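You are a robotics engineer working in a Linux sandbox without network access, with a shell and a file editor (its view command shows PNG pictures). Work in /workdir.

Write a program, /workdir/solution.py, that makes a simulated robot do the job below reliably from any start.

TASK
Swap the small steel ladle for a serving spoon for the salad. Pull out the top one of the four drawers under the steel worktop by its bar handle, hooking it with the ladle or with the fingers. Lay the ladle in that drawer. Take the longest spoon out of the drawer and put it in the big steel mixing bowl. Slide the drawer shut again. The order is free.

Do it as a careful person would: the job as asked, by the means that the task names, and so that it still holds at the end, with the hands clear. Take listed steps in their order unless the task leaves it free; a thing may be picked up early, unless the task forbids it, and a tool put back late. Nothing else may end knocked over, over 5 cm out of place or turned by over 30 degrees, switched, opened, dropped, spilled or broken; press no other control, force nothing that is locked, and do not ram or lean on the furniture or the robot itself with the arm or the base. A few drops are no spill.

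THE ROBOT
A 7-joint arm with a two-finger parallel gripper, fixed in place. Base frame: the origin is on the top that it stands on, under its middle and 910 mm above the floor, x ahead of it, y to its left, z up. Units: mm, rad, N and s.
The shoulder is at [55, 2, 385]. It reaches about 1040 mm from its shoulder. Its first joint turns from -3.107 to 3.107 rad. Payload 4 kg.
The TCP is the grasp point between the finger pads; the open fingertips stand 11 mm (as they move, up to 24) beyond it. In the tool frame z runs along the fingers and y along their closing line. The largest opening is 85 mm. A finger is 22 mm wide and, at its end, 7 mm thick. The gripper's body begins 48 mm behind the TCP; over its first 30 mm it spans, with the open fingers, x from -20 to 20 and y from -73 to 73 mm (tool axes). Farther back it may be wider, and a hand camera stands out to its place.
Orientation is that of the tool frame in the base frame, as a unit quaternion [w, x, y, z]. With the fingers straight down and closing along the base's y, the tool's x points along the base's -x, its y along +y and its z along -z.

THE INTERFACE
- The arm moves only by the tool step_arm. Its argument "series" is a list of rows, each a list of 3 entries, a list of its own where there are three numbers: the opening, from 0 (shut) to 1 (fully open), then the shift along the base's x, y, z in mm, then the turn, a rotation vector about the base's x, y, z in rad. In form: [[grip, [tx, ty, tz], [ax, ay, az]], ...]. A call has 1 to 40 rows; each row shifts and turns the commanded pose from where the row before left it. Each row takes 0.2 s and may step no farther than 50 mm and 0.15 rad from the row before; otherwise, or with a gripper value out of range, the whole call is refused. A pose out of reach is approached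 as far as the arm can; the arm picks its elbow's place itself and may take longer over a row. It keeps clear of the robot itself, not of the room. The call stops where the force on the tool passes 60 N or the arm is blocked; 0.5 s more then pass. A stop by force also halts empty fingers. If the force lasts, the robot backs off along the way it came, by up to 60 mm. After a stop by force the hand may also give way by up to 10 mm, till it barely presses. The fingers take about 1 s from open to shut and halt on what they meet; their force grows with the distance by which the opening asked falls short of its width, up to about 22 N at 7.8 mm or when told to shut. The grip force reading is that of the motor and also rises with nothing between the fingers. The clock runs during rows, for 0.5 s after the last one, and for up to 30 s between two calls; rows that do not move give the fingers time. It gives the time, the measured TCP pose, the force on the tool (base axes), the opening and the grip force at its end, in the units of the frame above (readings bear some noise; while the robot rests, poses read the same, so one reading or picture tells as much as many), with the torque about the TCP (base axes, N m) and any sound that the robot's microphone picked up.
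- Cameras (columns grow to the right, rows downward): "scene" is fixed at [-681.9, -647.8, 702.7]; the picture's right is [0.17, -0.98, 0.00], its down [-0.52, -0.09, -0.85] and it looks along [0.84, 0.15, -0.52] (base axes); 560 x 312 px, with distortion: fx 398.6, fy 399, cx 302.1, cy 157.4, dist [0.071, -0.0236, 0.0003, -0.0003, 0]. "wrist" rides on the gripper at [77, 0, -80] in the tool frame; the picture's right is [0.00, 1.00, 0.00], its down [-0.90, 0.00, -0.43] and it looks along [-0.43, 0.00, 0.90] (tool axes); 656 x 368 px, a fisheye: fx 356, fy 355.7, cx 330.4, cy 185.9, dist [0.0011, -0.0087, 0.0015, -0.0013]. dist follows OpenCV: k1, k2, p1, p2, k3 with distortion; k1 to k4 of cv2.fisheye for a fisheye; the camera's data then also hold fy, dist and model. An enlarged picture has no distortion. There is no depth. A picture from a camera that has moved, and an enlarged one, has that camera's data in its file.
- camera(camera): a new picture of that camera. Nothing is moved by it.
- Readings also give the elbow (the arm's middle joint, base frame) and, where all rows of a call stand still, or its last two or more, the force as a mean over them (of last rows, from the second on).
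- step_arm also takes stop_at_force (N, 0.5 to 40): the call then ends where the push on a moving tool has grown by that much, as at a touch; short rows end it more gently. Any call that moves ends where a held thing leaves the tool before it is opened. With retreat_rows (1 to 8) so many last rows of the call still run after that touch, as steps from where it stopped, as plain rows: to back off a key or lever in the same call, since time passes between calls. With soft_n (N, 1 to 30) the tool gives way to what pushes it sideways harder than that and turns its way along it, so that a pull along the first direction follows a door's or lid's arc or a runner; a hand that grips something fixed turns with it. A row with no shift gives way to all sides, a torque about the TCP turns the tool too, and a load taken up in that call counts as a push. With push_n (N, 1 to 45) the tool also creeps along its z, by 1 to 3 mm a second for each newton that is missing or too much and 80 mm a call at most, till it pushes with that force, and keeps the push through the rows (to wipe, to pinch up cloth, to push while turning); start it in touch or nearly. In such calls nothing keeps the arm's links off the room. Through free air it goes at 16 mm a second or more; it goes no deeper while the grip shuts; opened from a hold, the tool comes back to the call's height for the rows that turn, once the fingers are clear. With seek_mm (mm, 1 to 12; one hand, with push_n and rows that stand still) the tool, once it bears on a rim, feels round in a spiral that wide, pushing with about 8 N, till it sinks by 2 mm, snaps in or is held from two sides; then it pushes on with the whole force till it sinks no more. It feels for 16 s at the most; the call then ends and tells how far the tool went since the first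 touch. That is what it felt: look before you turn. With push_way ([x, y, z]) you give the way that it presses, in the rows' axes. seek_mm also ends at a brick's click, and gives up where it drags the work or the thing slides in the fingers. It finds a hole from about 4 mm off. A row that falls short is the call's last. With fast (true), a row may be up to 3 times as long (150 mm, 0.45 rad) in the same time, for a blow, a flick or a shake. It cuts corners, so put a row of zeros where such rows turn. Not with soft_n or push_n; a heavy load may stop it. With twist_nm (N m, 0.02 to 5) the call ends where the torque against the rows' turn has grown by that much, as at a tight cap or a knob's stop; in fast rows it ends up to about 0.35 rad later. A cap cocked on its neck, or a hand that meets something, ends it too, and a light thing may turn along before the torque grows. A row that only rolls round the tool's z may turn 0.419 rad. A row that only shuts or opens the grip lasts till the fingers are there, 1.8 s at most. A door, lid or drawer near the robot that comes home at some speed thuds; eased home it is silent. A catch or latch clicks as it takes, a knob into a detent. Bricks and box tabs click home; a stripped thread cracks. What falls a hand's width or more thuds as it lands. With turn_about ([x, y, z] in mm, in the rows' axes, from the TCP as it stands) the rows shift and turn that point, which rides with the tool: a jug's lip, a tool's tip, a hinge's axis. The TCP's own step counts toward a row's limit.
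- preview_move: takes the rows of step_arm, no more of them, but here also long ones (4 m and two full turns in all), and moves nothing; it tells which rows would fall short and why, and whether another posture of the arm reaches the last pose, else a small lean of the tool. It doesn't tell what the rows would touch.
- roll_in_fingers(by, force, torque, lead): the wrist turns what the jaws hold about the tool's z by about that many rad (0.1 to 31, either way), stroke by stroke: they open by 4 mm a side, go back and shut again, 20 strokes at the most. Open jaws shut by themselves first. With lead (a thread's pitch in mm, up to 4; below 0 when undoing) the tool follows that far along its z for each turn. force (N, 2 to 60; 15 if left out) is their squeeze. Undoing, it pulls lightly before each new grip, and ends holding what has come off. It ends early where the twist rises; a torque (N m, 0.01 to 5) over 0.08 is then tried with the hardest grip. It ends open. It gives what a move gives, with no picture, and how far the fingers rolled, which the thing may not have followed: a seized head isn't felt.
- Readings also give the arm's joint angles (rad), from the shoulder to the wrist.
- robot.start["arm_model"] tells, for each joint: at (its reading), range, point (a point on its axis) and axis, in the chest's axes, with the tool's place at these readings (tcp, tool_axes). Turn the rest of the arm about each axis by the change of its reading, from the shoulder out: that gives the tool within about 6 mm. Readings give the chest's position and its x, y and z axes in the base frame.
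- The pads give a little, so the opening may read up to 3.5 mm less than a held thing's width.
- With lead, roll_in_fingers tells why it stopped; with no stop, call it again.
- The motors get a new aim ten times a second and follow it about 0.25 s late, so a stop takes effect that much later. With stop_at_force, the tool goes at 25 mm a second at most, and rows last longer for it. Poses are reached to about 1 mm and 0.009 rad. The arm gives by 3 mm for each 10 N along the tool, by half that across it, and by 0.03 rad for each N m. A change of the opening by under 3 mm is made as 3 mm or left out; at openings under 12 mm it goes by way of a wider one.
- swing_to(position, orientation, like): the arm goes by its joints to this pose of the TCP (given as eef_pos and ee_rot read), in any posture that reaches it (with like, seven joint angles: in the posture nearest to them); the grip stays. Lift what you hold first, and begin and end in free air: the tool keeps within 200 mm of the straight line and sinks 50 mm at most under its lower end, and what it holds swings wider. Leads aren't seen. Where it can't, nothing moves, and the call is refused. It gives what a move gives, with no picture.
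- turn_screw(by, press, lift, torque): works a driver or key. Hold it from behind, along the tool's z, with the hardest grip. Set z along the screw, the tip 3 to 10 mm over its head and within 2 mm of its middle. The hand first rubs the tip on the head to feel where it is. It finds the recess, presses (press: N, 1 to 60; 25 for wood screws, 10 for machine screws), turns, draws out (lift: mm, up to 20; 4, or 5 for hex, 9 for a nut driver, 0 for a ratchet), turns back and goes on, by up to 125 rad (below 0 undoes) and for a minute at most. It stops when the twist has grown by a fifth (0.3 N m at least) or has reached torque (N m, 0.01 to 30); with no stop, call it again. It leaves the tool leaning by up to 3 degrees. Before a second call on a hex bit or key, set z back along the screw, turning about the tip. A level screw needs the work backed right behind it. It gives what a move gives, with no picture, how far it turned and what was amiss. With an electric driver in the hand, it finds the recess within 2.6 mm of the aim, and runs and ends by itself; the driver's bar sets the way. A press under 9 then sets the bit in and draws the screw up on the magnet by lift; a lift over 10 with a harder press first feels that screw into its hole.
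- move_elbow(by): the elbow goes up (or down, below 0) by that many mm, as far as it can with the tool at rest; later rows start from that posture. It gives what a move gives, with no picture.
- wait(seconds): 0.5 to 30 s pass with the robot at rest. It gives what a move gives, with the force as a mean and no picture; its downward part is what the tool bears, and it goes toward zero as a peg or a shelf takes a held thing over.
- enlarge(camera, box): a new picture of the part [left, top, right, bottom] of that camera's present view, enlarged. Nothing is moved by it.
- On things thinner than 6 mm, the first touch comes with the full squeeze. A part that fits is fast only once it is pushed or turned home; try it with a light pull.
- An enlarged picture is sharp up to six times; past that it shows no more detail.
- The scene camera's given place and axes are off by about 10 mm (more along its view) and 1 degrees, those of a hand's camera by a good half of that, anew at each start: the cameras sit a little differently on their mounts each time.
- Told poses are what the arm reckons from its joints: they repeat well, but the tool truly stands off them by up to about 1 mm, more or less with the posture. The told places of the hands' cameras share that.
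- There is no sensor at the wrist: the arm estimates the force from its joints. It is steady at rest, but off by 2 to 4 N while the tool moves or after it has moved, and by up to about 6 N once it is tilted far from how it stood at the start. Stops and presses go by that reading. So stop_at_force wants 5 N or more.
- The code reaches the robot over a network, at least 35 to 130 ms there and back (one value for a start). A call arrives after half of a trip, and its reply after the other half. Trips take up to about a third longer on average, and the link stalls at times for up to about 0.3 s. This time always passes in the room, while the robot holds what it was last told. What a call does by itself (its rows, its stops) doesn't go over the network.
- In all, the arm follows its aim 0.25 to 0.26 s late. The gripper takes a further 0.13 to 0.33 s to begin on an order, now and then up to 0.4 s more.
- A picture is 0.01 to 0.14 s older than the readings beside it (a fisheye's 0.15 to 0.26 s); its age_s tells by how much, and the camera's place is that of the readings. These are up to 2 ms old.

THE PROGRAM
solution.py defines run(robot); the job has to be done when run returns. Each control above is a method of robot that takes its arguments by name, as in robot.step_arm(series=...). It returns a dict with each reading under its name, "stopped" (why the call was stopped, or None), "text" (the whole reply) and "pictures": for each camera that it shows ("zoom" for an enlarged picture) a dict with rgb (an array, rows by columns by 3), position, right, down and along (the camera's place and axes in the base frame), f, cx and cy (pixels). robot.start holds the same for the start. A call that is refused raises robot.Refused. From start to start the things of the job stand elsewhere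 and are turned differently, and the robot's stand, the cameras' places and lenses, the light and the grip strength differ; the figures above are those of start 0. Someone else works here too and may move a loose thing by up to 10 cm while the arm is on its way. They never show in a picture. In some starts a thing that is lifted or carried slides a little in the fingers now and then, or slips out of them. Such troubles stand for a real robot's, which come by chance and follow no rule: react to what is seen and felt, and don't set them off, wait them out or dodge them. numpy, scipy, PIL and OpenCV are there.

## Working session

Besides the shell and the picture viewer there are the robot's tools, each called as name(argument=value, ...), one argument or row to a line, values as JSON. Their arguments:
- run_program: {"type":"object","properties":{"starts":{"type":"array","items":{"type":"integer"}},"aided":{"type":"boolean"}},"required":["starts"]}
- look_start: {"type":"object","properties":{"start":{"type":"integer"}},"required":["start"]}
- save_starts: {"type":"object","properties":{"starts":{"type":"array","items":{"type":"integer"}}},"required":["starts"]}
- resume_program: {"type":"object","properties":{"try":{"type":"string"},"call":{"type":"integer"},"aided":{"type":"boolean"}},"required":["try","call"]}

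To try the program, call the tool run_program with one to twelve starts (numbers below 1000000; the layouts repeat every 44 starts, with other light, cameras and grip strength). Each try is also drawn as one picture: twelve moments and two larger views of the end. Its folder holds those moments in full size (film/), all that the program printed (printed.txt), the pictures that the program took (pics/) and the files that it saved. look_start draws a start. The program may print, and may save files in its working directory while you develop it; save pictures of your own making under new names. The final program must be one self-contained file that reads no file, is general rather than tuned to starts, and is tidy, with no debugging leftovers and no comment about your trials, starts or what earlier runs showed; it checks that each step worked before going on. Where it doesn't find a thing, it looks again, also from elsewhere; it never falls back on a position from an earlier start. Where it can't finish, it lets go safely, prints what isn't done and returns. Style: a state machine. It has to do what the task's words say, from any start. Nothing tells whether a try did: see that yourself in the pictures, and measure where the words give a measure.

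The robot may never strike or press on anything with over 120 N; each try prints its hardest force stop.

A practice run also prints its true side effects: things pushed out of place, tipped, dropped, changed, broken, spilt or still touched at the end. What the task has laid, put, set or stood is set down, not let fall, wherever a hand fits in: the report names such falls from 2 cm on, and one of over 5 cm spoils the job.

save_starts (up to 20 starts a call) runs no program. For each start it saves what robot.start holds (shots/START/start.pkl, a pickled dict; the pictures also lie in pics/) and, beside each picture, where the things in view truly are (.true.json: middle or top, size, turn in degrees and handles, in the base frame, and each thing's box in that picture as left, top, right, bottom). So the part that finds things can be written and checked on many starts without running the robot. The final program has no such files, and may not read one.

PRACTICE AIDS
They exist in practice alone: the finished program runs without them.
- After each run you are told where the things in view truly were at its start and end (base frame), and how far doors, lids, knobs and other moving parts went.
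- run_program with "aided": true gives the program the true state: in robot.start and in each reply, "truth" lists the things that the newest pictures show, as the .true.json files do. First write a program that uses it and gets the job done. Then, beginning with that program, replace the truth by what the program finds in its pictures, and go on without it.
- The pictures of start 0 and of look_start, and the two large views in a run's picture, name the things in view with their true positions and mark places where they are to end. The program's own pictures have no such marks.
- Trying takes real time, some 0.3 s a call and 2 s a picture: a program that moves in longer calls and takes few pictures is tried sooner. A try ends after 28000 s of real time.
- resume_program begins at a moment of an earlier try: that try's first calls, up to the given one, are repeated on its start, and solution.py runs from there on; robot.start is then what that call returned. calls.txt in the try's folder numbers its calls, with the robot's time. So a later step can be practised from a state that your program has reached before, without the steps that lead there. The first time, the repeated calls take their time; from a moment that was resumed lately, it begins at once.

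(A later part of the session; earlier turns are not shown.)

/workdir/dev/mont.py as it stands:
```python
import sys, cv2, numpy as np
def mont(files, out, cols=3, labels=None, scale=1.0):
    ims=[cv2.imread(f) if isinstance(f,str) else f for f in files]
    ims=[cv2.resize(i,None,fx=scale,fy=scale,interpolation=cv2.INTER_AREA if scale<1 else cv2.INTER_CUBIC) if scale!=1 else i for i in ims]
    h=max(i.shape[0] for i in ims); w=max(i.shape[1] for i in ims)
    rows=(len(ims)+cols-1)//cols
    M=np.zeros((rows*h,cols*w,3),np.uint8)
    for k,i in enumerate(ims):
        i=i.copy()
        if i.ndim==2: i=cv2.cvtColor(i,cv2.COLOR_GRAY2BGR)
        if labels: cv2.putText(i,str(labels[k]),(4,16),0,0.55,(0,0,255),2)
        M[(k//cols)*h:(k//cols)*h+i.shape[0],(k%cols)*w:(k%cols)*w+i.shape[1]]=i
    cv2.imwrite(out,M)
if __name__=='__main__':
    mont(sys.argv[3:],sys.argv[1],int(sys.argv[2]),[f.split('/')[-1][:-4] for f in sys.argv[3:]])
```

```bash
cd /workdir; ls; ls dev runs; wc -l dev/*.py; cat dev/p_motion.py
```

```text
dev
pics
runs
shots
solution.py
start0
dev:
aid1.py
base.py
chk.py
collect.py
kf.py
lib.py
m.png
m1.png
m2.png
m3.png
mont.py
overview.py
p_motion.py
p_plan.py
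p_plan_old.py
p_see.py
probe.py
probe2.py
show.py
spy.py
t_plan.py
vis.py

runs:
002_start1
005_start2
006_start2
007_start30
008_start25
009_start4
009_start7
010_start0
010_start18
010_start22
010_start23
010_start24
010_start28
010_start32
010_start37
010_start38
010_start39
010_start4
010_start9
011_start0
011_start24
012_start25
013_start25
014_start25
015_start24
015_start4
016_start4
017_start4
018_start0
018_start28
018_start30
018_start37
018_start7
019_start0
019_start18
019_start24
019_start28
  100 dev/aid1.py
   37 dev/base.py
   19 dev/chk.py
   59 dev/collect.py
   19 dev/kf.py
   44 dev/lib.py
   15 dev/mont.py
   15 dev/overview.py
  238 dev/p_motion.py
  293 dev/p_plan.py
  129 dev/p_plan_old.py
  219 dev/p_see.py
   16 dev/probe.py
   12 dev/probe2.py
    5 dev/show.py
   24 dev/spy.py
   22 dev/t_plan.py
   28 dev/vis.py
 1294 total
import contextlib
import functools
import itertools

import cv2
import numpy as np
from scipy import ndimage, optimize
from scipy.spatial.transform import Rotation

UP = np.array([0.0, 0.0, 1.0])
FULL_OPENING = 85.0
CAMERA_PLACE = np.array([77.0, 0.0, -80.2])
CAMERA_AXES = np.array([[0.0, -0.9025, -0.4307], [1.0, 0.0, 0.0], [0.0, -0.4307, 0.9025]])


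class Trouble(Exception):
    """A step did not work."""


# ---------------------------------------------------------------- geometry

def unit(v):
    v = np.asarray(v, float)
    return v / np.linalg.norm(v)


def level(v):
    """The horizontal unit vector under v."""
    return unit([v[0], v[1], 0.0])


def heading(angle):
    return np.array([np.cos(angle), np.sin(angle), 0.0])


def turn(axis, angle):
    return Rotation.from_rotvec(unit(axis) * angle).as_matrix()


def axes_from(z, x):
    """Right-handed axes with this z, and with x as near as it can be to the given one."""
    z = unit(z)
    x = unit(x - z * np.dot(x, z))
    return np.column_stack([x, np.cross(z, x), z])


def camera_pose(eye, along, top):
    """The tool pose from which the hand camera at eye looks that way over the fingers, its picture's top towards top."""
    along = unit(along)
    down = unit(along * np.dot(top, along) - top)
    R = np.column_stack([np.cross(down, along), down, along]) @ turn([1, 0, 0], -0.13) @ CAMERA_AXES.T
    return eye - R @ CAMERA_PLACE, R


def between(poses, step):
    """Poses about step mm apart on the straight moves from each of the poses to the next."""
    for (p0, R0), (p, R) in zip(poses, poses[1:]):
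        spin = Rotation.from_matrix(R @ R0.T).as_rotvec()
        count = int(max(np.linalg.norm(p - p0), 150 * np.linalg.norm(spin)) / step) + 1
        for share in np.arange(1, count + 1) / count:
            yield p0 + share * (p - p0), Rotation.from_rotvec(share * spin).as_matrix() @ R0


class Frame:
    """The counter's frame: x to the right along its edge, y into it, z up."""

    def __init__(self, origin, inward):
        self.origin = np.array([origin[0], origin[1], 0.0])
        self.y = level(inward)
        self.x = np.cross(self.y, UP)
        self.axes = np.column_stack([self.x, self.y, UP])

    def at(self, x, y, z):
        return self.origin + self.axes @ np.array([x, y, z], float)

    def local(self, points):
        return (np.asarray(points, float) - self.origin) @ self.axes


# ---------------------------------------------------------------- the hand's shape

def tip_reach(opening):
    """How far the fingertips stand beyond the TCP."""
    return 24.0 - 13.0 * (opening / FULL_OPENING) ** 2


def hand_balls(p, R, opening):
    """Centres and radii of balls that outline fingers, gripper, camera and wrist."""
    half, tip = opening / 2, tip_reach(opening)
    share = opening / FULL_OPENING
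    mirrored = [(7.5, half + 3.5, tip - 3.5, 3.5), (7, half + 5, tip - 20, 5), (13, half + 8, tip - 45, 6),
                (6, half + 25, tip - 51, 7), (4, half / 2 + 41, -47 - 17 * share, 7),
                (4, 56 + 6 * share, -64 - 23 * share, 7), (0, 20, -65, 19)]
    balls = [(sx * x, sy * y, z, r) for x, y, z, r in mirrored for sx in (-1, 1) for sy in (-1, 1)]
    balls += [(36 * np.cos(a), 36 * np.sin(a), -87, 6) for a in np.arange(12) * np.pi / 6]
    balls += [(x, y, z, 7) for x in (-46, 89) for y in (-10, 10) for z in (-88, -110)]
    balls += [(65, 0, z, 15) for z in (-96, -130, -175)]
    balls += [(0, 0, z, r) for z, r in ((-122, 42), (-165, 44), (-210, 46), (-260, 48), (-310, 52))]
    balls = np.array(balls, float)
    return p + balls[:, :3] @ R.T, balls[:, 3]


def lowest_point(p, R, opening):
    centres, radii = hand_balls(p, R, opening)
    return (centres[:, 2] - radii).min()


def box_distance(points, low, high):
    beyond = np.maximum(np.asarray(low) - points, points - np.asarray(high))
    return np.linalg.norm(np.maximum(beyond, 0), axis=1) + np.minimum(beyond.max(axis=1), 0)


def segment_distance(points, a, b):
    share = np.clip((points - a) @ (b - a) / np.dot(b - a, b - a), 0, 1)
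    return np.linalg.norm(points - a - share[:, None] * (b - a), axis=1)


# ---------------------------------------------------------------- the arm

class Arm:
    """Moves the tool and keeps the newest readings."""

    def __init__(self, robot):
        self.robot = robot
        model = robot.start["arm_model"]
        points = np.array(model["point"])
        self.shoulder = np.array([*points[0, :2], points[1, 2]]) + robot.start["chest position"]
        self.upper = np.linalg.norm(points[3] - points[1])
        self.fore = np.linalg.norm(points[5] - points[3])
        self.hand = np.linalg.norm(np.array(model["tcp"]) - points[5])
        self.limits = np.array(model["range"])
        self.grip = min(robot.start["opening"] / FULL_OPENING, 1.0)
        self.note(robot.start)

    def note(self, reply):
        w, x, y, z = reply["ee_rot"]
        self.p = np.array(reply["eef_pos"], float)
        self.R = Rotation.from_quat([x, y, z, w]).as_matrix()
        self.joints = np.array(reply["joint angles"])
        self.opening = reply["opening"]
        self.force = np.array(reply["ft_force"])
        self.stopped = reply["stopped"]
        return reply

    def posture(self, p, R, spare=10.0):
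        """Joint angles that reach the pose with the elbow up, or None."""
        wrist = p - self.hand * R[:, 2] - self.shoulder
        distance = np.linalg.norm(wrist)
        if not 290 < distance < self.upper + self.fore - spare or np.hypot(*wrist[:2]) < 150:
            return None
        bend = np.arccos((distance ** 2 - self.upper ** 2 - self.fore ** 2) / (2 * self.upper * self.fore))
        swing = np.arctan2(wrist[1], wrist[0])
        lean = (np.arctan2(np.hypot(*wrist[:2]), wrist[2])
                - np.arctan2(self.fore * np.sin(bend), self.upper + self.fore * np.cos(bend)))
        rest = (turn(UP, swing) @ turn([0, 1, 0], lean + bend)).T @ R @ np.diag([-1.0, -1.0, 1.0])
        joints = np.array([swing, lean, 0.0, bend, -np.arctan2(rest[1, 2], rest[0, 2]),
                           np.arccos(np.clip(rest[2, 2], -1, 1)), -np.arctan2(rest[2, 1], -rest[2, 0])])
        within = np.all(joints > self.limits[:, 0] + 0.1) and np.all(joints < self.limits[:, 1] - 0.1)
        return joints if within and joints[5] > 0.25 and abs(joints[4]) < 2.4 and abs(joints[6]) < 2.65 else None

    def reaches(self, *poses, spare=10.0):
        """Whether all these poses can be reached one after another without the wrist unwinding."""
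        postures = [self.posture(p, R, spare) for p, R in poses]
        return (all(q is not None for q in postures)
                and all(np.abs(a - b).max() < 1.5 for a, b in zip(postures, postures[1:])))

    def balls(self, p, R, opening):
        """Centres and radii of balls that outline the hand and, with the elbow up, the forearm."""
        centres, radii = hand_balls(p, R, opening)
        wrist = p - self.hand * R[:, 2]
        distance, way = np.linalg.norm(wrist - self.shoulder), unit(wrist - self.shoulder)
        along = min((distance ** 2 + self.upper ** 2 - self.fore ** 2) / (2 * distance), self.upper)
        elbow = self.shoulder + along * way + np.sqrt(max(self.upper ** 2 - along ** 2, 0)) * axes_from(way, UP)[:, 0]
        shares = np.linspace(0.15, 1, 6)
        return np.vstack([centres, wrist + np.outer(shares, elbow - wrist)]), np.append(radii, 50 + 20 * shares)

    def tool_axes(self, joints):
        R = np.eye(3)
        for axis, angle in zip([UP, (0, 1, 0), -UP, (0, 1, 0), -UP, (0, 1, 0), -UP], joints):
            R = R @ turn(axis, angle)
        return R @ np.diag([-1.0, -1.0, 1.0])

    def follow(self, poses, step=40.0, start=None, **options):
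        """Goes through the poses on straight lines; True if nothing stopped it.

        A tool under load stands off its commanded pose: start then gives that pose.
        """
        rows, (p0, R0) = [], start or (self.p, self.R)
        for p, R in poses:
            shift, spin = p - p0, Rotation.from_matrix(R @ R0.T).as_rotvec()
            count = int(max(np.linalg.norm(shift) / step, np.linalg.norm(spin) / min(0.13, step / 200))) + 1
            rows += [[self.grip, (shift / count).tolist(), (spin / count).tolist()]] * count
            p0, R0 = p, R
        rows += [[self.grip, [0, 0, 0], [0, 0, 0]]] * 2
        for first in range(0, len(rows), 40):
            self.note(self.robot.step_arm(series=rows[first:first + 40], **options))
            if self.stopped:
                return False
        return True

    def miss(self, p, R):
        """How far the tool is off a pose, with a turn counted at 100 mm a radian."""
        return np.linalg.norm(self.p - p) + 100 * Rotation.from_matrix(R @ self.R.T).magnitude()

    def line(self, p, R=None, step=40.0):
        """A straight move through free air."""
        R = self.R if R is None else R
        for _ in range(2):
            if self.follow([(p, R)], step) and self.miss(p, R) < 6:
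                return
            if self.stopped and "force" in self.stopped:
                break
        raise Trouble(f"the arm fell short of its aim ({self.stopped or 'out of reach'})")

    def sweep(self, start, joints, p, R, angle_step):
        """Poses on the straight line to a pose, with the wrist turning the way that its joints allow."""
        change = self.posture(p, R, spare=2.0) - joints
        shares = np.linspace(0, 1, 2 + int(np.abs(change).max() / angle_step))[1:-1]
        return [(start + s * (p - start), self.tool_axes(joints + s * change)) for s in shares] + [(p, R)]

    def travel(self, p, R, step=40.0):
        """A long straight move through free air."""
        goal = self.posture(p, R, spare=2.0)
        if goal is None:
            raise Trouble("a pose is out of reach")
        if not self.follow(self.sweep(self.p, self.joints, p, R, 0.4), step) and "force" in self.stopped:
            raise Trouble("the arm met something on its way")
        if self.miss(p, R) > 6 or np.abs(self.joints - goal).max() > 0.8:
            x, y, z, w = Rotation.from_matrix(R).as_quat()
            with contextlib.suppress(self.robot.Refused):
                self.note(self.robot.swing_to(position=p.tolist(), orientation=[w, x, y, z], like=goal.tolist()))
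        if self.miss(p, R) > 6:
            self.line(p, R)

    def set_opening(self, opening):
        self.grip = float(np.clip(opening / FULL_OPENING, 0, 1))
        self.note(self.robot.step_arm(series=[[self.grip, [0, 0, 0], [0, 0, 0]]]))
        return self.opening
```

```bash
cd /workdir; cat dev/p_plan.py
```

```text
# ---------------------------------------------------------------- the things and the room

class Shape:
    """A utensil as it lies on a flat top. Rows: u (towards the head), half width, lower z, upper z."""

    def __init__(self, name, rows, grips):
        self.name, self.rows, self.grips = name, np.array(rows, float), grips
        u = np.linspace(self.rows[0, 0], self.rows[-1, 0], 28)
        half, low, high = (self.section(u, column) for column in (1, 2, 3))
        self.points = np.concatenate([np.column_stack([u, v, z]) for v, z in
                                      ((-half, (low + high) / 2), (half, (low + high) / 2), (0 * u, low), (0 * u, high))])

    def section(self, u, column):
        return np.interp(u, self.rows[:, 0], self.rows[:, column])

    def spine(self, u):
        return np.array([u, 0.0, (self.section(u, 2) + self.section(u, 3)) / 2])


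LADLE = Shape("ladle", [(-100, 9, 0, 30), (-92, 9.5, 25, 30), (58, 5, 5, 9), (62, 28, 0, 59), (85, 26, 4, 55),
                        (101, 12, 18, 42)], grips=(15, -10, -35))
SPOON = Shape("spoon", [(-134, 6, 0, 3), (-114, 8, 0, 3), (-64, 7, 5, 8), (6, 5, 14, 16), (29, 4, 17, 20),
                        (54, 5, 12, 17), (66, 19, 6, 15), (95, 28, 0, 16), (120, 20, 5, 17), (134, 4, 15, 17)],
              grips=(12, -8, -28, -48, -68))


class Utensil:
    """A shape at a place: origin lies under its middle, and axes are its u, its width and its up."""

    def __init__(self, shape, origin, axes):
        self.shape, self.origin, self.axes = shape, np.asarray(origin, float), axes

    @classmethod
    def lying(cls, shape, origin, way):
        return cls(shape, origin, axes_from(UP, way))

    def at(self, local):
        return self.origin + np.asarray(local) @ self.axes.T

    def ends(self):
        """The end of the handle and the end of the head."""
        return [self.at(self.shape.spine(u)) for u in self.shape.rows[[0, -1], 0]]

    def in_tool(self, p, R):
        return Utensil(self.shape, R.T @ (self.origin - p), R.T @ self.axes)

    def carried(self, p, R):
        """Where a utensil given in tool axes is while the tool is at this pose."""
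        return Utensil(self.shape, p + R @ self.origin, R @ self.axes)

    def tool_pose(self, goal):
        """The tool pose that brings a utensil given in tool axes to goal."""
        R = goal.axes @ self.axes.T
        return goal.origin - R @ self.origin, R


BOWL_RADIUS, BOWL_HEIGHT = 129.0, 125.0
BOWL_PROFILE = np.array([(0, 4), (55, 4), (80, 20), (100, 45), (114, 80), (123, 122), (130, 124)], float)
BAR_AHEAD = 18.0            # how far the shut drawer's bar stands before the worktop's edge
HANDLE_OPENING = 32.0
PICK_OPENING = 36.0
CLOSING_STEPS = (PICK_OPENING, 27.0, 20.0)
HOVER = 130.0


class Room:
    """What is known of the furniture and the things, and how clear of it all the hand is."""

    def __init__(self, arm):
        self.arm = arm
        self.frame = None           # its origin lies over the middle of the shut drawer's handle
        self.handle_height = None
        self.edge = None            # y of the worktop's edge
        self.floor = -150.0         # z of the drawer's floor
        self.pulled = 0.0
        self.bowl = None
        self.ladle = None
        self.spoon_in_bowl = None

    def boxes(self):
        """Worktop, cabinet, the drawer's front, inner front and sides, and what stands at the back of the top."""
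        out = self.pulled
        return [((-2000, self.edge, -40), (2000, 900, 0)),
                ((-2000, 40, -900), (-254, 900, -40)),
                ((254, 40, -900), (2000, 900, -40)),
                ((-290, 40 - out, -190), (290, 59 - out, -43)),
                ((-290, 40, -900), (290, 900, -160)),
                ((-270, 40 - out, -190), (270, 74 - out, -73)),
                ((-270, 40 - out, -190), (-254, 40, -73)),
                ((254, 40 - out, -190), (270, 40, -73)),
                ((-2000, 400, 0), (2000, 900, 320))]

    def gaps(self, points, resting):
        """The distance of each point from the room; resting points may touch what things lie on."""
        local = self.frame.local(points)
        gaps = [box_distance(local, low, high) for low, high in self.boxes()]
        gaps[0] = np.where(resting & (local[:, 1] > self.edge) & (local[:, 2] > -10), np.inf, gaps[0])
        gaps.append(np.where(resting | (local[:, 1] < 40 - self.pulled), np.inf, local[:, 2] - self.floor))
        if self.bowl is not None:
            section = np.column_stack([np.hypot(*(points - self.bowl)[:, :2].T), points[:, 2]])
            gaps += [segment_distance(section, a, b) for a, b in zip(BOWL_PROFILE, BOWL_PROFILE[1:])]
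        if self.spoon_in_bowl is not None:
            gaps.append(segment_distance(points, *self.spoon_in_bowl.ends()) - 15)
        return np.min(gaps, axis=0)

    def clearance(self, p, R, opening, held=None):
        """The gap between the room and the hand with what it holds."""
        centres, radii = self.arm.balls(p, R, opening)
        gap = (self.gaps(centres, radii < 5.5) - radii).min()
        if held is not None:
            gap = min(gap, self.gaps(held.carried(p, R).at(held.shape.points), np.array(True)).min())
        return float(gap)

    def headroom(self, p, R, opening, held=None):
        """The height of the hand and what it holds over the worktop, where other things may stand."""
        centres, radii = hand_balls(p, R, opening)
        points = centres - radii[:, None] * UP
        if held is not None:
            points = np.vstack([points, held.carried(p, R).at(held.shape.points)])
        local = self.frame.local(points)
        return local[local[:, 1] > self.edge, 2].min(initial=np.inf)


# ---------------------------------------------------------------- planning

class HandleMoves:
    """Tool poses at the drawer's bar. slope turns the tool about the bar, lean tips it along the bar."""

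    def __init__(self, arm, room):
        self.arm, self.room = arm, room
        self.side = np.sign(np.dot(room.frame.origin - arm.shoulder, room.frame.x))

    def way(self, lean, slope):
        frame = self.room.frame
        return frame.x * self.side * np.sin(lean) + (frame.y * np.sin(slope) - UP * np.cos(slope)) * np.cos(lean)

    def bar(self, offset, pulled):
        return self.room.frame.at(-offset * self.side, -pulled, self.room.handle_height)

    def pinch(self, lean, slope, pulled):
        """The bar between the pads, the upper finger behind it."""
        z = self.way(lean, slope)
        return self.bar(25, pulled) - 8 * z, axes_from(z, self.room.frame.x * self.side)

    def hook(self, slope, pulled, gap=0.0):
        """The shut fingers between the bar and the drawer's front."""
        R = axes_from(self.way(0.35, slope), -self.room.frame.y)
        return self.bar(50, pulled) - (17 + gap) * R[:, 0] - 9 * R[:, 2], R

    def push(self, lean, slope, pulled, gap=0.0):
        """The shut fingers against the bar's outer side."""
        R = axes_from(self.way(lean, slope), -self.room.frame.y)
        return self.bar(60, pulled) + (17 + gap) * R[:, 0] - 6 * R[:, 2], R

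    def pinch_angles(self, pulled):
        """The most upright pinch that clears the worktop and stays in reach up to pulled."""
        for lean, slope in itertools.product(np.radians(np.arange(25, 56, 5)), np.radians(np.arange(40, 76, 2.5))):
            p, R = self.pinch(lean, slope, self.room.pulled)
            if (self.room.clearance(p, R, HANDLE_OPENING) > 6
                    and self.arm.reaches((p - 100 * R[:, 2], R), (p, R), self.pinch(lean, slope, pulled))):
                return lean, slope
        raise Trouble("the drawer's handle is out of reach")

    def push_lean(self, pulled):
        for lean in np.radians([20, 30, 40, 45]):
            p, R = self.push(lean, 0.0, pulled, gap=9)
            if self.arm.reaches((p, R), (p + 100 * UP, R), spare=4):
                return lean
        return None

    def longest_pull(self):
        """How far the drawer can be drawn out and still be pushed back."""
        return next(pulled for pulled in np.arange(440.0, -1, -5)
                    if pulled == 0 or self.arm.reaches(self.hook(0.04, pulled), spare=4) and self.push_lean(pulled))


def plan_grasp(arm, room, thing, usable):
    """The most upright grasp across a handle, fingertips just over the top that it lies on, that usable accepts."""
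    way, across, options = thing.axes[:, 0], thing.axes[:, 1], []
    for pitch, roll, camera_side in itertools.product(np.arange(-44, 45, 4), np.arange(-36, 37, 4), (1, -1)):
        R = axes_from(turn(way, np.radians(roll)) @ turn(across, np.radians(pitch)) @ -UP, way * camera_side)
        cost = abs(pitch) + 2.2 * abs(roll) + (thing.shape is SPOON and camera_side == 1) * 40
        options += [(cost + 0.4 * abs(u - thing.shape.grips[0]) - 4 * np.dot(R[:, 0], level(thing.origin)), u, R)
                    for u in thing.shape.grips]
    for _, u, R in sorted(options, key=lambda option: option[0]):
        point = thing.at(thing.shape.spine(u))
        p = point - 12 * R[:, 2]
        if arm.posture(p, R) is None:
            continue
        lowest = min(lowest_point(p, R, opening) for opening in (CLOSING_STEPS[-1], 8))
        p = p + R[:, 2] * (thing.origin[2] + 1.5 - lowest) / R[2, 2]
        if (np.dot(point - p, R[:, 2]) < tip_reach(8) - 4.5
                and arm.reaches((p - HOVER * R[:, 2], R), (p, R), (p + 100 * UP, R))
                and all(room.clearance(p - back * R[:, 2], R, PICK_OPENING) > 8 for back in (0, 40, 80, HOVER))
                and usable(p, R)):
            return p, R
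    raise Trouble(f"no grasp of the {thing.shape.name} is in reach")


def plan_lift(arm, room, held, p, R, height):
    """Tool poses that raise a held thing from where it lay, drawing it from under the worktop or the bowl first."""
    frame, start = room.frame, min(room.clearance(p, R, 12, held), 8) - 1
    for out, aside, tip in sorted(itertools.product(np.arange(0, 221, 10), (0, -30, 30, -70, 70), (0, 0.25, -0.25)),
                                  key=lambda option: option[0] + 2 * abs(option[1]) + 200 * abs(option[2])):
        free = p + (35 + 100 * abs(tip)) * UP - out * frame.y + aside * frame.x
        turned = turn(frame.x, tip) @ R
        poses = [(p + 35 * UP, R), (free, turned), (free + (height - free[2]) * UP, turned)]
        if all(room.clearance(*pose, 12, held) > 10 for pose in poses[1:]) and arm.reaches((p, R), *poses):
            if all(room.clearance(*pose, 12, held) > start for pose in between([(p, R)] + poses[:2], 15)) and all(
                    room.clearance(*pose, 12, held) > 10 for pose in between(poses[1:], 15)):
                return poses
    return None


def leaning_spoon(bowl, out, lean, roll):
    """The spoon with its head just over the bowl's bottom and its handle just over the rim, towards out."""
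    axes = axes_from(UP * np.cos(lean) - out * np.sin(lean), -out) @ turn([1, 0, 0], roll)
    u = np.arange(SPOON.rows[0, 0], SPOON.rows[-1, 0], 2.0)
    underside = np.column_stack([u, 0 * u, SPOON.section(u, 2)]) @ axes.T
    on_rim = underside[np.argmin(np.abs(underside[:, 2] - underside[:, 2].min() + BOWL_PROFILE[0, 1] - BOWL_HEIGHT))]
    return Utensil(SPOON, bowl + out * (BOWL_RADIUS - 4) + UP * (BOWL_HEIGHT + 2) - on_rim, axes)


def plan_lean(arm, room, held):
    """The tool pose that leans the spoon in the bowl with its handle out of the way, or None."""
    options = []
    for lean, roll, angle in itertools.product((0.67, 0.78), (0, 0.17, -0.17, 0.35, -0.35), np.arange(0, 6.28, 0.175)):
        goal = leaning_spoon(room.bowl, heading(angle), lean, roll)
        p, R = held.tool_pose(goal)
        joints, end = arm.posture(p, R, spare=4), goal.ends()[0]
        depth = room.frame.local(end)[1]
        if joints is None or depth > 370 or np.hypot(*(end - arm.shoulder)[:2]) < 140:
            continue
        near_ladle = 0 if room.ladle is None else max(260 - np.hypot(*(end - room.ladle.origin)[:2]), 0)
        cost = (12 * lean + 4 * abs(roll) + 0.5 * abs(joints[4]) + 2 * max(abs(joints[6]) - 2, 0) + max(0.8 - joints[3], 0)
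                + 3 * max(0.6 - joints[5], 0) + (max(room.edge + 100 - depth, 0) + near_ladle) / 60)
        options.append((cost, p, R))
    for _, p, R in sorted(options, key=lambda option: option[0]):
        if (arm.reaches((p + 160 * UP, R), (p, R), (p - 110 * R[:, 2], R), spare=4)
                and all(room.clearance(p - back * R[:, 2], R, 30) > 10 for back in (0, 50, 110))):
            return p, R
    return None


def plan_lay(arm, room, held, floor_map):
    """The tool pose that lays a held thing on the roomiest part of the drawer's floor."""
    frame, options = room.frame, []
    fingers = held.axes.T @ (np.array([[x, y, 10] for x in (-11, 11) for y in (-25, 25)]) - held.origin).T
    footprint = np.vstack([held.shape.points[:56], fingers.T])[:, :2]
    xs, ys = np.meshgrid(np.arange(-230, 231, 10), np.arange(90 - room.pulled, room.edge - 20, 10))
    places = np.column_stack([xs.ravel(), ys.ravel()])
    for angle in np.radians(np.arange(0, 360, 15)):
        room_left = floor_map.gap(places[:, None] + footprint @ turn(UP, angle)[:2, :2].T).min(axis=1)
        options += [(gap, angle, place) for gap, place in zip(room_left, places) if gap > 4]
    for _, angle, place in sorted(options, key=lambda option: -option[0])[:1500]:
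        p, R = held.tool_pose(Utensil.lying(held.shape, frame.at(*place, room.floor), frame.axes @ heading(angle)))
        over = (p + (130 - p[2]) * UP, R)
        if (arm.reaches(over, (p, R), (p - 120 * R[:, 2], R))
                and all(room.clearance(*pose, PICK_OPENING, held) > 10 for pose in between([(p, R), over], 25))
                and all(room.clearance(p - back * R[:, 2], R, PICK_OPENING) > 10 for back in (60, 120))):
            return p, R
    raise Trouble("there is no free place in the drawer")


def plan_view(arm, room, target, distance, held=None, tilts=(0, 12, 25, 38, 50)):
    """A tool pose from which the hand camera looks at target from as nearly above as it can."""
    out = level(target - arm.shoulder)
    for tilt, spin in itertools.product(np.radians(tilts), np.radians([0, 45, -45, 90, -90, 135, -135])):
        for sign in (1, -1):
            along = out * np.sin(sign * tilt) - UP * np.cos(tilt)
            p, R = camera_pose(target - distance * along, along, turn(UP, spin) @ out)
            if arm.reaches((p, R)) and (room.edge is None or room.clearance(p, R, FULL_OPENING, held) > 20):
                return p, R
    raise Trouble("no viewpoint is in reach")


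def plan_route(arm, room, p, R, held=None):
    """Poses to travel through to a pose: straight where that is clear, else up, over and down."""
    for height in (-np.inf, 60, 130, 200, 270, 340, 410):
        start, goal = (np.array([*point[:2], max(point[2], height)]) for point in (arm.p, p))
        joints = arm.posture(start, arm.R, spare=0.0) if start[2] > arm.p[2] else arm.joints
        if joints is None or arm.posture(goal, R, spare=2.0) is None:
            continue
        across = [(start, arm.R)] + arm.sweep(start, joints, goal, R, 0.15)
        ends = [(arm.p, arm.R), (p, R)]
        clear = min(min(room.clearance(*pose, arm.opening, held) for pose in ends) - 3, 25)
        high = min(min(room.headroom(*pose, arm.opening, held) for pose in ends) - 3, 90)
        if all(room.clearance(*pose, arm.opening, held) > clear and room.headroom(*pose, arm.opening, held) > high
               for pose in between(ends[:1] + across + ends[1:], 25)):
            return [(start, arm.R), (goal, R), (p, R)]
    raise Trouble("no way there is clear")
```

```bash
cd /workdir; cat dev/p_see.py; cat dev/lib.py
```

```text
# ---------------------------------------------------------------- pictures

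class Outline:
    """Points along curves, each with the curve's direction there and the number of the part that it belongs to."""

    def __init__(self, *parts, spacing=4.0):
        rows = []
        for number, curves in enumerate(parts):
            for curve in map(np.array, curves):
                run = np.append(0, np.cumsum(np.linalg.norm(np.diff(curve, axis=0), axis=1)))
                marks = np.linspace(0, run[-1], int(run[-1] / spacing) + 2)
                knots = np.column_stack([np.interp(marks, run, column) for column in curve.T])
                rows += [(*(a + b) / 2, *unit(b - a), number) for a, b in zip(knots, knots[1:])]
        rows = np.array(rows, np.float32)
        self.points, self.tangents, self.parts = rows[:, :3], rows[:, 3:6], rows[:, 6].astype(int)


def circle(centre, a, b, radius):
    angles = np.linspace(0, 2 * np.pi, 49)[:, None]
    return np.asarray(centre) + radius * (np.cos(angles) * np.asarray(a) + np.sin(angles) * np.asarray(b))


def edge_tensor(image):
    """The gradient at twice its angle, so that both sides of a line add up; its length is the edge's energy."""
    gx, gy = (cv2.Scharr(image, cv2.CV_32F, *order) / 32 for order in ((1, 0), (0, 1)))
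    tensor = cv2.GaussianBlur(np.dstack([(gx * gx - gy * gy).mean(2), (2 * gx * gy).mean(2)]), (0, 0), 0.6)
    return tensor, np.linalg.norm(tensor, axis=2)


class Picture:
    """A picture of the hand camera, turned into a field that tells where sharp edges are and how they run."""

    def __init__(self, data, mount):
        self.data = data
        self.set_mount(mount)
        light = cv2.GaussianBlur(np.log(data["rgb"].astype(np.float32) + 12), (0, 0), 0.7)
        tensor, energy = edge_tensor(light)
        _, detail = edge_tensor(light - 0.85 * cv2.GaussianBlur(light, (0, 0), 1.9))
        self.sharpness = detail / (detail + max(6 * np.median(detail), 1e-4))
        field = tensor * (self.sharpness / (cv2.dilate(energy, np.ones((3, 3))) + 1e-9))[..., None]
        self.fields = {0: np.dstack([field, np.ones_like(energy)])}

    def set_mount(self, mount):
        """Corrects the told place of the camera by a shift along its own axes and a roll about its view."""
        axes = np.column_stack([self.data[name] for name in ("right", "down", "along")])
        self.eye = (self.data["position"] + axes @ mount[:3]).astype(np.float32)
        self.axes = (axes @ turn(UP, mount[3])).astype(np.float32)

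    def tool_pose(self):
        R = np.column_stack([self.data[name] for name in ("right", "down", "along")]) @ CAMERA_AXES.T
        return self.data["position"] - R @ CAMERA_PLACE, R

    def hide_hand(self, opening):
        p, R = self.tool_pose()
        half, tip = opening / 2, tip_reach(opening)
        for side in (1, -1):
            for xs, ys, zs in (((-13, 13), (half - 1.5, half + 13), (tip - 40, tip + 1)),
                               ((-20, 20), (half - 8, half + 32), (tip - 64, tip - 34))):
                self.hide(p + np.array(list(itertools.product(xs, ys, zs))) * [1, side, 1] @ R.T)

    def project(self, points):
        data = self.data
        x, y, z = np.moveaxis((np.asarray(points, np.float32) - self.eye) @ self.axes, -1, 0)
        if data.get("model") == "fisheye":
            off_axis = np.hypot(x, y) + 1e-6
            angle = np.arctan2(off_axis, z)
            scale = angle * np.polyval(np.float32([*data["dist"][::-1], 1]), angle * angle) / off_axis
        else:
            scale = 1 / np.maximum(z, 1e-3)
        return data["cx"] + data["f"] * x * scale, data["cy"] + data.get("fy", data["f"]) * y * scale

    def hide(self, points, outside=False):
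        """Blanks the part of the picture that a convex body covers, or all the rest."""
        corners = np.clip(np.column_stack(self.project(points)), -1e4, 1e4)
        covered = np.zeros(self.sharpness.shape, np.uint8)
        cv2.fillConvexPoly(covered, cv2.convexHull(np.int32(corners.round())), 1)
        self.fields = {0: self.fields[0] * (covered == outside)[..., None]}

    def sample(self, image, u, v):
        u, v, shape = np.float32(u).reshape(-1, u.shape[-1]), np.float32(v).reshape(-1, u.shape[-1]), u.shape
        chunks = [cv2.remap(image, u[i:i + 30000], v[i:i + 30000], cv2.INTER_LINEAR) for i in range(0, len(u), 30000)]
        return np.concatenate(chunks).reshape(shape + image.shape[2:])

    def agreement(self, points, tangents, blur=0):
        """How well, from -1 to 1, an edge runs along each point's tangent, and whether the point is in view."""
        if blur not in self.fields:
            gain = np.float32([1 + blur / 2, 1 + blur / 2, 1])
            self.fields[blur] = np.clip(cv2.GaussianBlur(self.fields[0], (0, 0), blur) * gain, -1, 1)
        u, v = self.project(points)
        du, dv = np.subtract(self.project(points + tangents), (u, v))
        a, b, seen = np.moveaxis(self.sample(self.fields[blur], u, v), -1, 0)
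        return (a * (dv * dv - du * du) - b * 2 * du * dv) / (du * du + dv * dv + 1e-9), seen


def climb(score, start, steps):
    """The nearest peak of score, and its height."""
    start, steps = np.array(start, float), np.array(steps, float)
    simplex = np.vstack([np.zeros(len(start)), np.eye(len(start))])
    best = optimize.minimize(lambda x: -score(start + x * steps), simplex[0], method="Nelder-Mead",
                             options=dict(initial_simplex=simplex, xatol=0.05, fatol=1e-3, maxfev=300))
    return start + best.x * steps, -best.fun


def grid(*ranges):
    """All combinations of values from these ranges, as rows."""
    return np.stack(np.meshgrid(*(np.arange(*r) for r in ranges), indexing="ij"), axis=-1).reshape(-1, len(ranges))


def peaks(scores, places, apart, count):
    """The indices of the best scores whose places lie apart from each other."""
    found, left = [], np.array(scores, float)
    while len(found) < count and np.isfinite(left.max()):
        found.append(int(np.argmax(left)))
        left[np.linalg.norm(places - places[found[-1]], axis=1) < apart] = -np.inf
    return found


def match(pictures, outline, origins, axes, blur=0):
    """For each origin, how well each part of an outline placed there shows; a part out of view counts as poor."""
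    members = np.float32(outline.parts[:, None] == np.arange(outline.parts.max() + 1))
    points = np.float32(np.reshape(origins, (-1, 1, 3)) + outline.points @ axes.T)
    found = [picture.agreement(points, np.float32(outline.tangents @ axes.T), blur) for picture in pictures]
    total, seen = np.sum(found, axis=0)
    return total @ members / (np.maximum(seen, 0.5) @ members)


# ---------------------------------------------------------------- finding things

FINGER_EDGES = Outline([np.array(edge) * [1, side, 1] for side in (1, -1) for edge in (
    [(11, 48.8, -25), (11, 48.8, 5)], [(11, 43.75, -25), (11, 43.75, 5)], [(-11.2, 42.5, -22), (-11.2, 42.5, 5)],
    [(8.8, 43.5, 10.3), (8.8, 48, 10.3)], [(6, 42.5, 11.1), (-6, 42.5, 11.1)], [(11, 44, -26.5), (11, 48, -26.5)])],
    spacing=2)


def find_mount(pictures):
    """How the hand camera sits off its told place, from where the open fingers show in its pictures."""
    def score(shifts, roll, blur=0):
        total = 0
        for picture in pictures:
            picture.set_mount([0, 0, 0, roll])
            p, R = picture.tool_pose()
            total = total + match([picture], FINGER_EDGES, p - shifts @ picture.axes.T, R, blur)[:, 0]
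        return total / len(pictures)

    shifts = grid((-14, 15), (-14, 15), (-20, 21, 2))
    scores = score(shifts, 0.0, blur=1.5)
    return max((climb(lambda mount: score(mount[:3], mount[3])[0], [*shifts[i], roll], [0.5, 0.5, 1, 0.005])
                for i in peaks(scores, shifts, 3, 2) for roll in (-0.01, 0, 0.01)), key=lambda peak: peak[1])


def find_edge(pictures):
    """The longest straight edge at the height of the top near the robot: the way into the counter, and its distance."""
    line = Outline([[(-800, 0, 0), (800, 0, 0)]], spacing=12)

    def score(angle, distances, blur=0):
        frame = Frame([0, 0], heading(angle))
        points = np.float32(line.points @ frame.axes.T - np.reshape(distances, (-1, 1, 1)) * frame.y)
        total, seen = np.sum([picture.agreement(points, np.float32(frame.x), blur) for picture in pictures], axis=(0, 3))
        return total / (seen + 12 * len(pictures))

    lines = grid((0, 2 * np.pi, 0.015), (40, 330, 4))
    scores = np.concatenate([score(angle, np.arange(40, 330, 4), blur=2) for angle in np.unique(lines[:, 0])])
    return max((climb(lambda x: score(*x)[0], lines[i], [0.005, 2]) for i in peaks(scores, lines * [500, 1], 8, 5)),
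               key=lambda peak: peak[1])


def bar_score(pictures, frame, places, blur=0):
    """How well a bar handle with its two posts shows at each of these places of the frame."""
    total, places = 0, np.reshape(places, (-1, 3))
    for picture in pictures:
        side = 6 * unit(np.cross([1, 0, 0], places.mean(axis=0) - frame.local(picture.eye)))
        total = total + match([picture], bar_outline(*side.round(1)), frame.origin + places @ frame.axes.T,
                              frame.axes, blur)
    sides, ends, posts, beyond = total.T / len(pictures)
    return 0.45 * sides + 0.25 * ends + 0.3 * posts - 0.3 * np.maximum(beyond, 0)


@functools.lru_cache(maxsize=None)
def bar_outline(*side):
    side, x = np.array(side), np.array([1, 0, 0])
    return Outline([[s * side - 94 * x, s * side + 94 * x] for s in (1, -1)],
                   [[s * 98 * x - 0.7 * side, s * 98 * x + 0.7 * side] for s in (1, -1)],
                   [[(post, 12, 0), (post, 32, 0)] for post in (-85, -75, 75, 85)],
                   [[s * side + t * 110 * x, s * side + t * 150 * x] for s in (1, -1) for t in (1, -1)], spacing=7)


def find_top_bar(picture, frame, middle):
    """The place of the top one in a stack of bar handles under the worktop, whose edge lies at the frame's y = 0."""
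    places = grid((middle - 500, middle + 500, 4), (-BAR_AHEAD, 0, 99), (-620, -50, 3))
    scores = np.concatenate([bar_score([picture], frame, part, blur=1.2) for part in np.array_split(places, 8)])
    bars = places[[i for i in peaks(scores, places * [0.3, 1, 1], 60, 12) if scores[i] > 0.4]]
    stacks = [bar for bar in bars if np.sum((np.abs(bars[:, 0] - bar[0]) < 40) & (bars[:, 2] < bar[2])) >= 2]
    top = max(stacks, key=lambda bar: bar[2], default=None)
    return top if top is not None and top[2] > -200 else None


def fit_bar(pictures, frame, place, span):
    """The place of a bar handle within span of place, and how well it shows."""
    places = place + grid(*((-s, s + 1, 2.5) for s in span))
    scores = bar_score(pictures, frame, places, blur=1.5)
    return max((climb(lambda x: bar_score(pictures, frame, x)[0], places[i], [1.5] * 3)
                for i in peaks(scores, places, 5, 6)), key=lambda peak: peak[1])


BOWL_EDGES = Outline([circle(UP * 123.5, *np.eye(3)[:2], 129.5)], [circle(UP * 124, *np.eye(3)[:2], 122)],
                     [circle(UP * 4, *np.eye(3)[:2], 57)], spacing=10)


def find_bowl(pictures, places):
    """The middle of the mixing bowl, sought near these points of the worktop, and how well it shows."""
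    def score(origins, blur=0):
        return match(pictures, BOWL_EDGES, origins, np.eye(3), blur) @ [0.5, 0.25, 0.25]

    scores = score(places, blur=2.5)
    centre, quality = max((climb(lambda x: score([*x, 0])[0], places[i, :2], [2, 2])
                           for i in peaks(scores, places, 6, 5)), key=lambda peak: peak[1])
    return np.array([*centre, 0.0]), quality
import sys,json,glob,pickle,time,os
for f in('p_motion','p_plan','p_see'): exec(open(f'/workdir/dev/{f}.py').read())
sys.path.insert(0,'/workdir/dev')
from vis import load,run_data
from mont import mont
def pic_of(e,mount=np.zeros(4)):
    d=load(e['file']); d={k:v for k,v in d.items() if v is not None}
    P=Picture(d,mount); P.tool=(np.array(e["p"]),np.array(e["R"]),e["opening"]); return P
def draw(pic,P,im=None,col=(0,255,0),k=1):
    if im is None: im=cv2.resize(pic.data['rgb'][...,::-1],None,fx=k,fy=k,interpolation=cv2.INTER_CUBIC)
    for u,v in zip(*pic.project(P)):
        if abs(u)<5e3 and abs(v)<5e3: cv2.circle(im,(int(round((u+.5)*k-.5)),int(round((v+.5)*k-.5))),1 if k>1 else 0,col,-1)
    return im
def field_image(pic,blur=0):
    f=pic.fields[blur]; h=(np.arctan2(f[...,1],f[...,0])%(2*np.pi))/2/np.pi*180
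    return cv2.cvtColor(np.dstack([h,np.full_like(h,200),np.clip(np.linalg.norm(f[...,:2],axis=2),0,1)*255]).astype(np.uint8),cv2.COLOR_HSV2BGR)
def true_frame(T):
    d=T['top drawer']; return Frame(d['handles'][0],-np.array(d['axis']))
class Run:
    def __init__(s,r):
        s.name=r; s.D,s.T,s.L=run_data('runs/'+r); s.F=true_frame(s.T)
        f='runs/%s/mount.npy'%r
        if not os.path.exists(f):
            d=load('runs/%s/pics/000_wrist.png'%r)
            np.save(f,find_mount([Picture(d,np.zeros(4))]+[pic_of(s.D[t]) for t in('survey0','survey1','survey2') if t in s.D])[0])
        s.mount=np.load(f)
    def pic(s,tag):
        P=pic_of(s.D[tag],s.mount); P.hide_hand(P.tool[2]); return P
    def truth(s,tag):
        T=dict(s.T)
        for e in s.L['log']:
            T.update({t['name']:t for t in e['truth']})
            if e['tag']==tag: break
        return T
RUNS=['018_start28','018_start0','018_start7','018_start37','018_start30','015_start4','015_start24']
class Rb: pass
def layout(i):
    r=Rb(); r.start=pickle.load(open(f'shots/{i}/start.pkl','rb')); arm=Arm(r); T={}
    for c in('scene','wrist'):
        for t in json.load(open(f'shots/{i}/pics/000_{c}.true.json'))['things']: T[t['name']]=t
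    room=Room(arm); room.frame=true_frame(T); room.edge=18; room.handle_height=-113
    room.bowl=np.array(T['steel mixing bowl']['centre'])*[1,1,0]
    l=T['sauce ladle']; room.ladle=Utensil.lying(LADLE,[*l['centre'][:2],0],heading(np.radians(l['yaw'])))
    return arm,room
```

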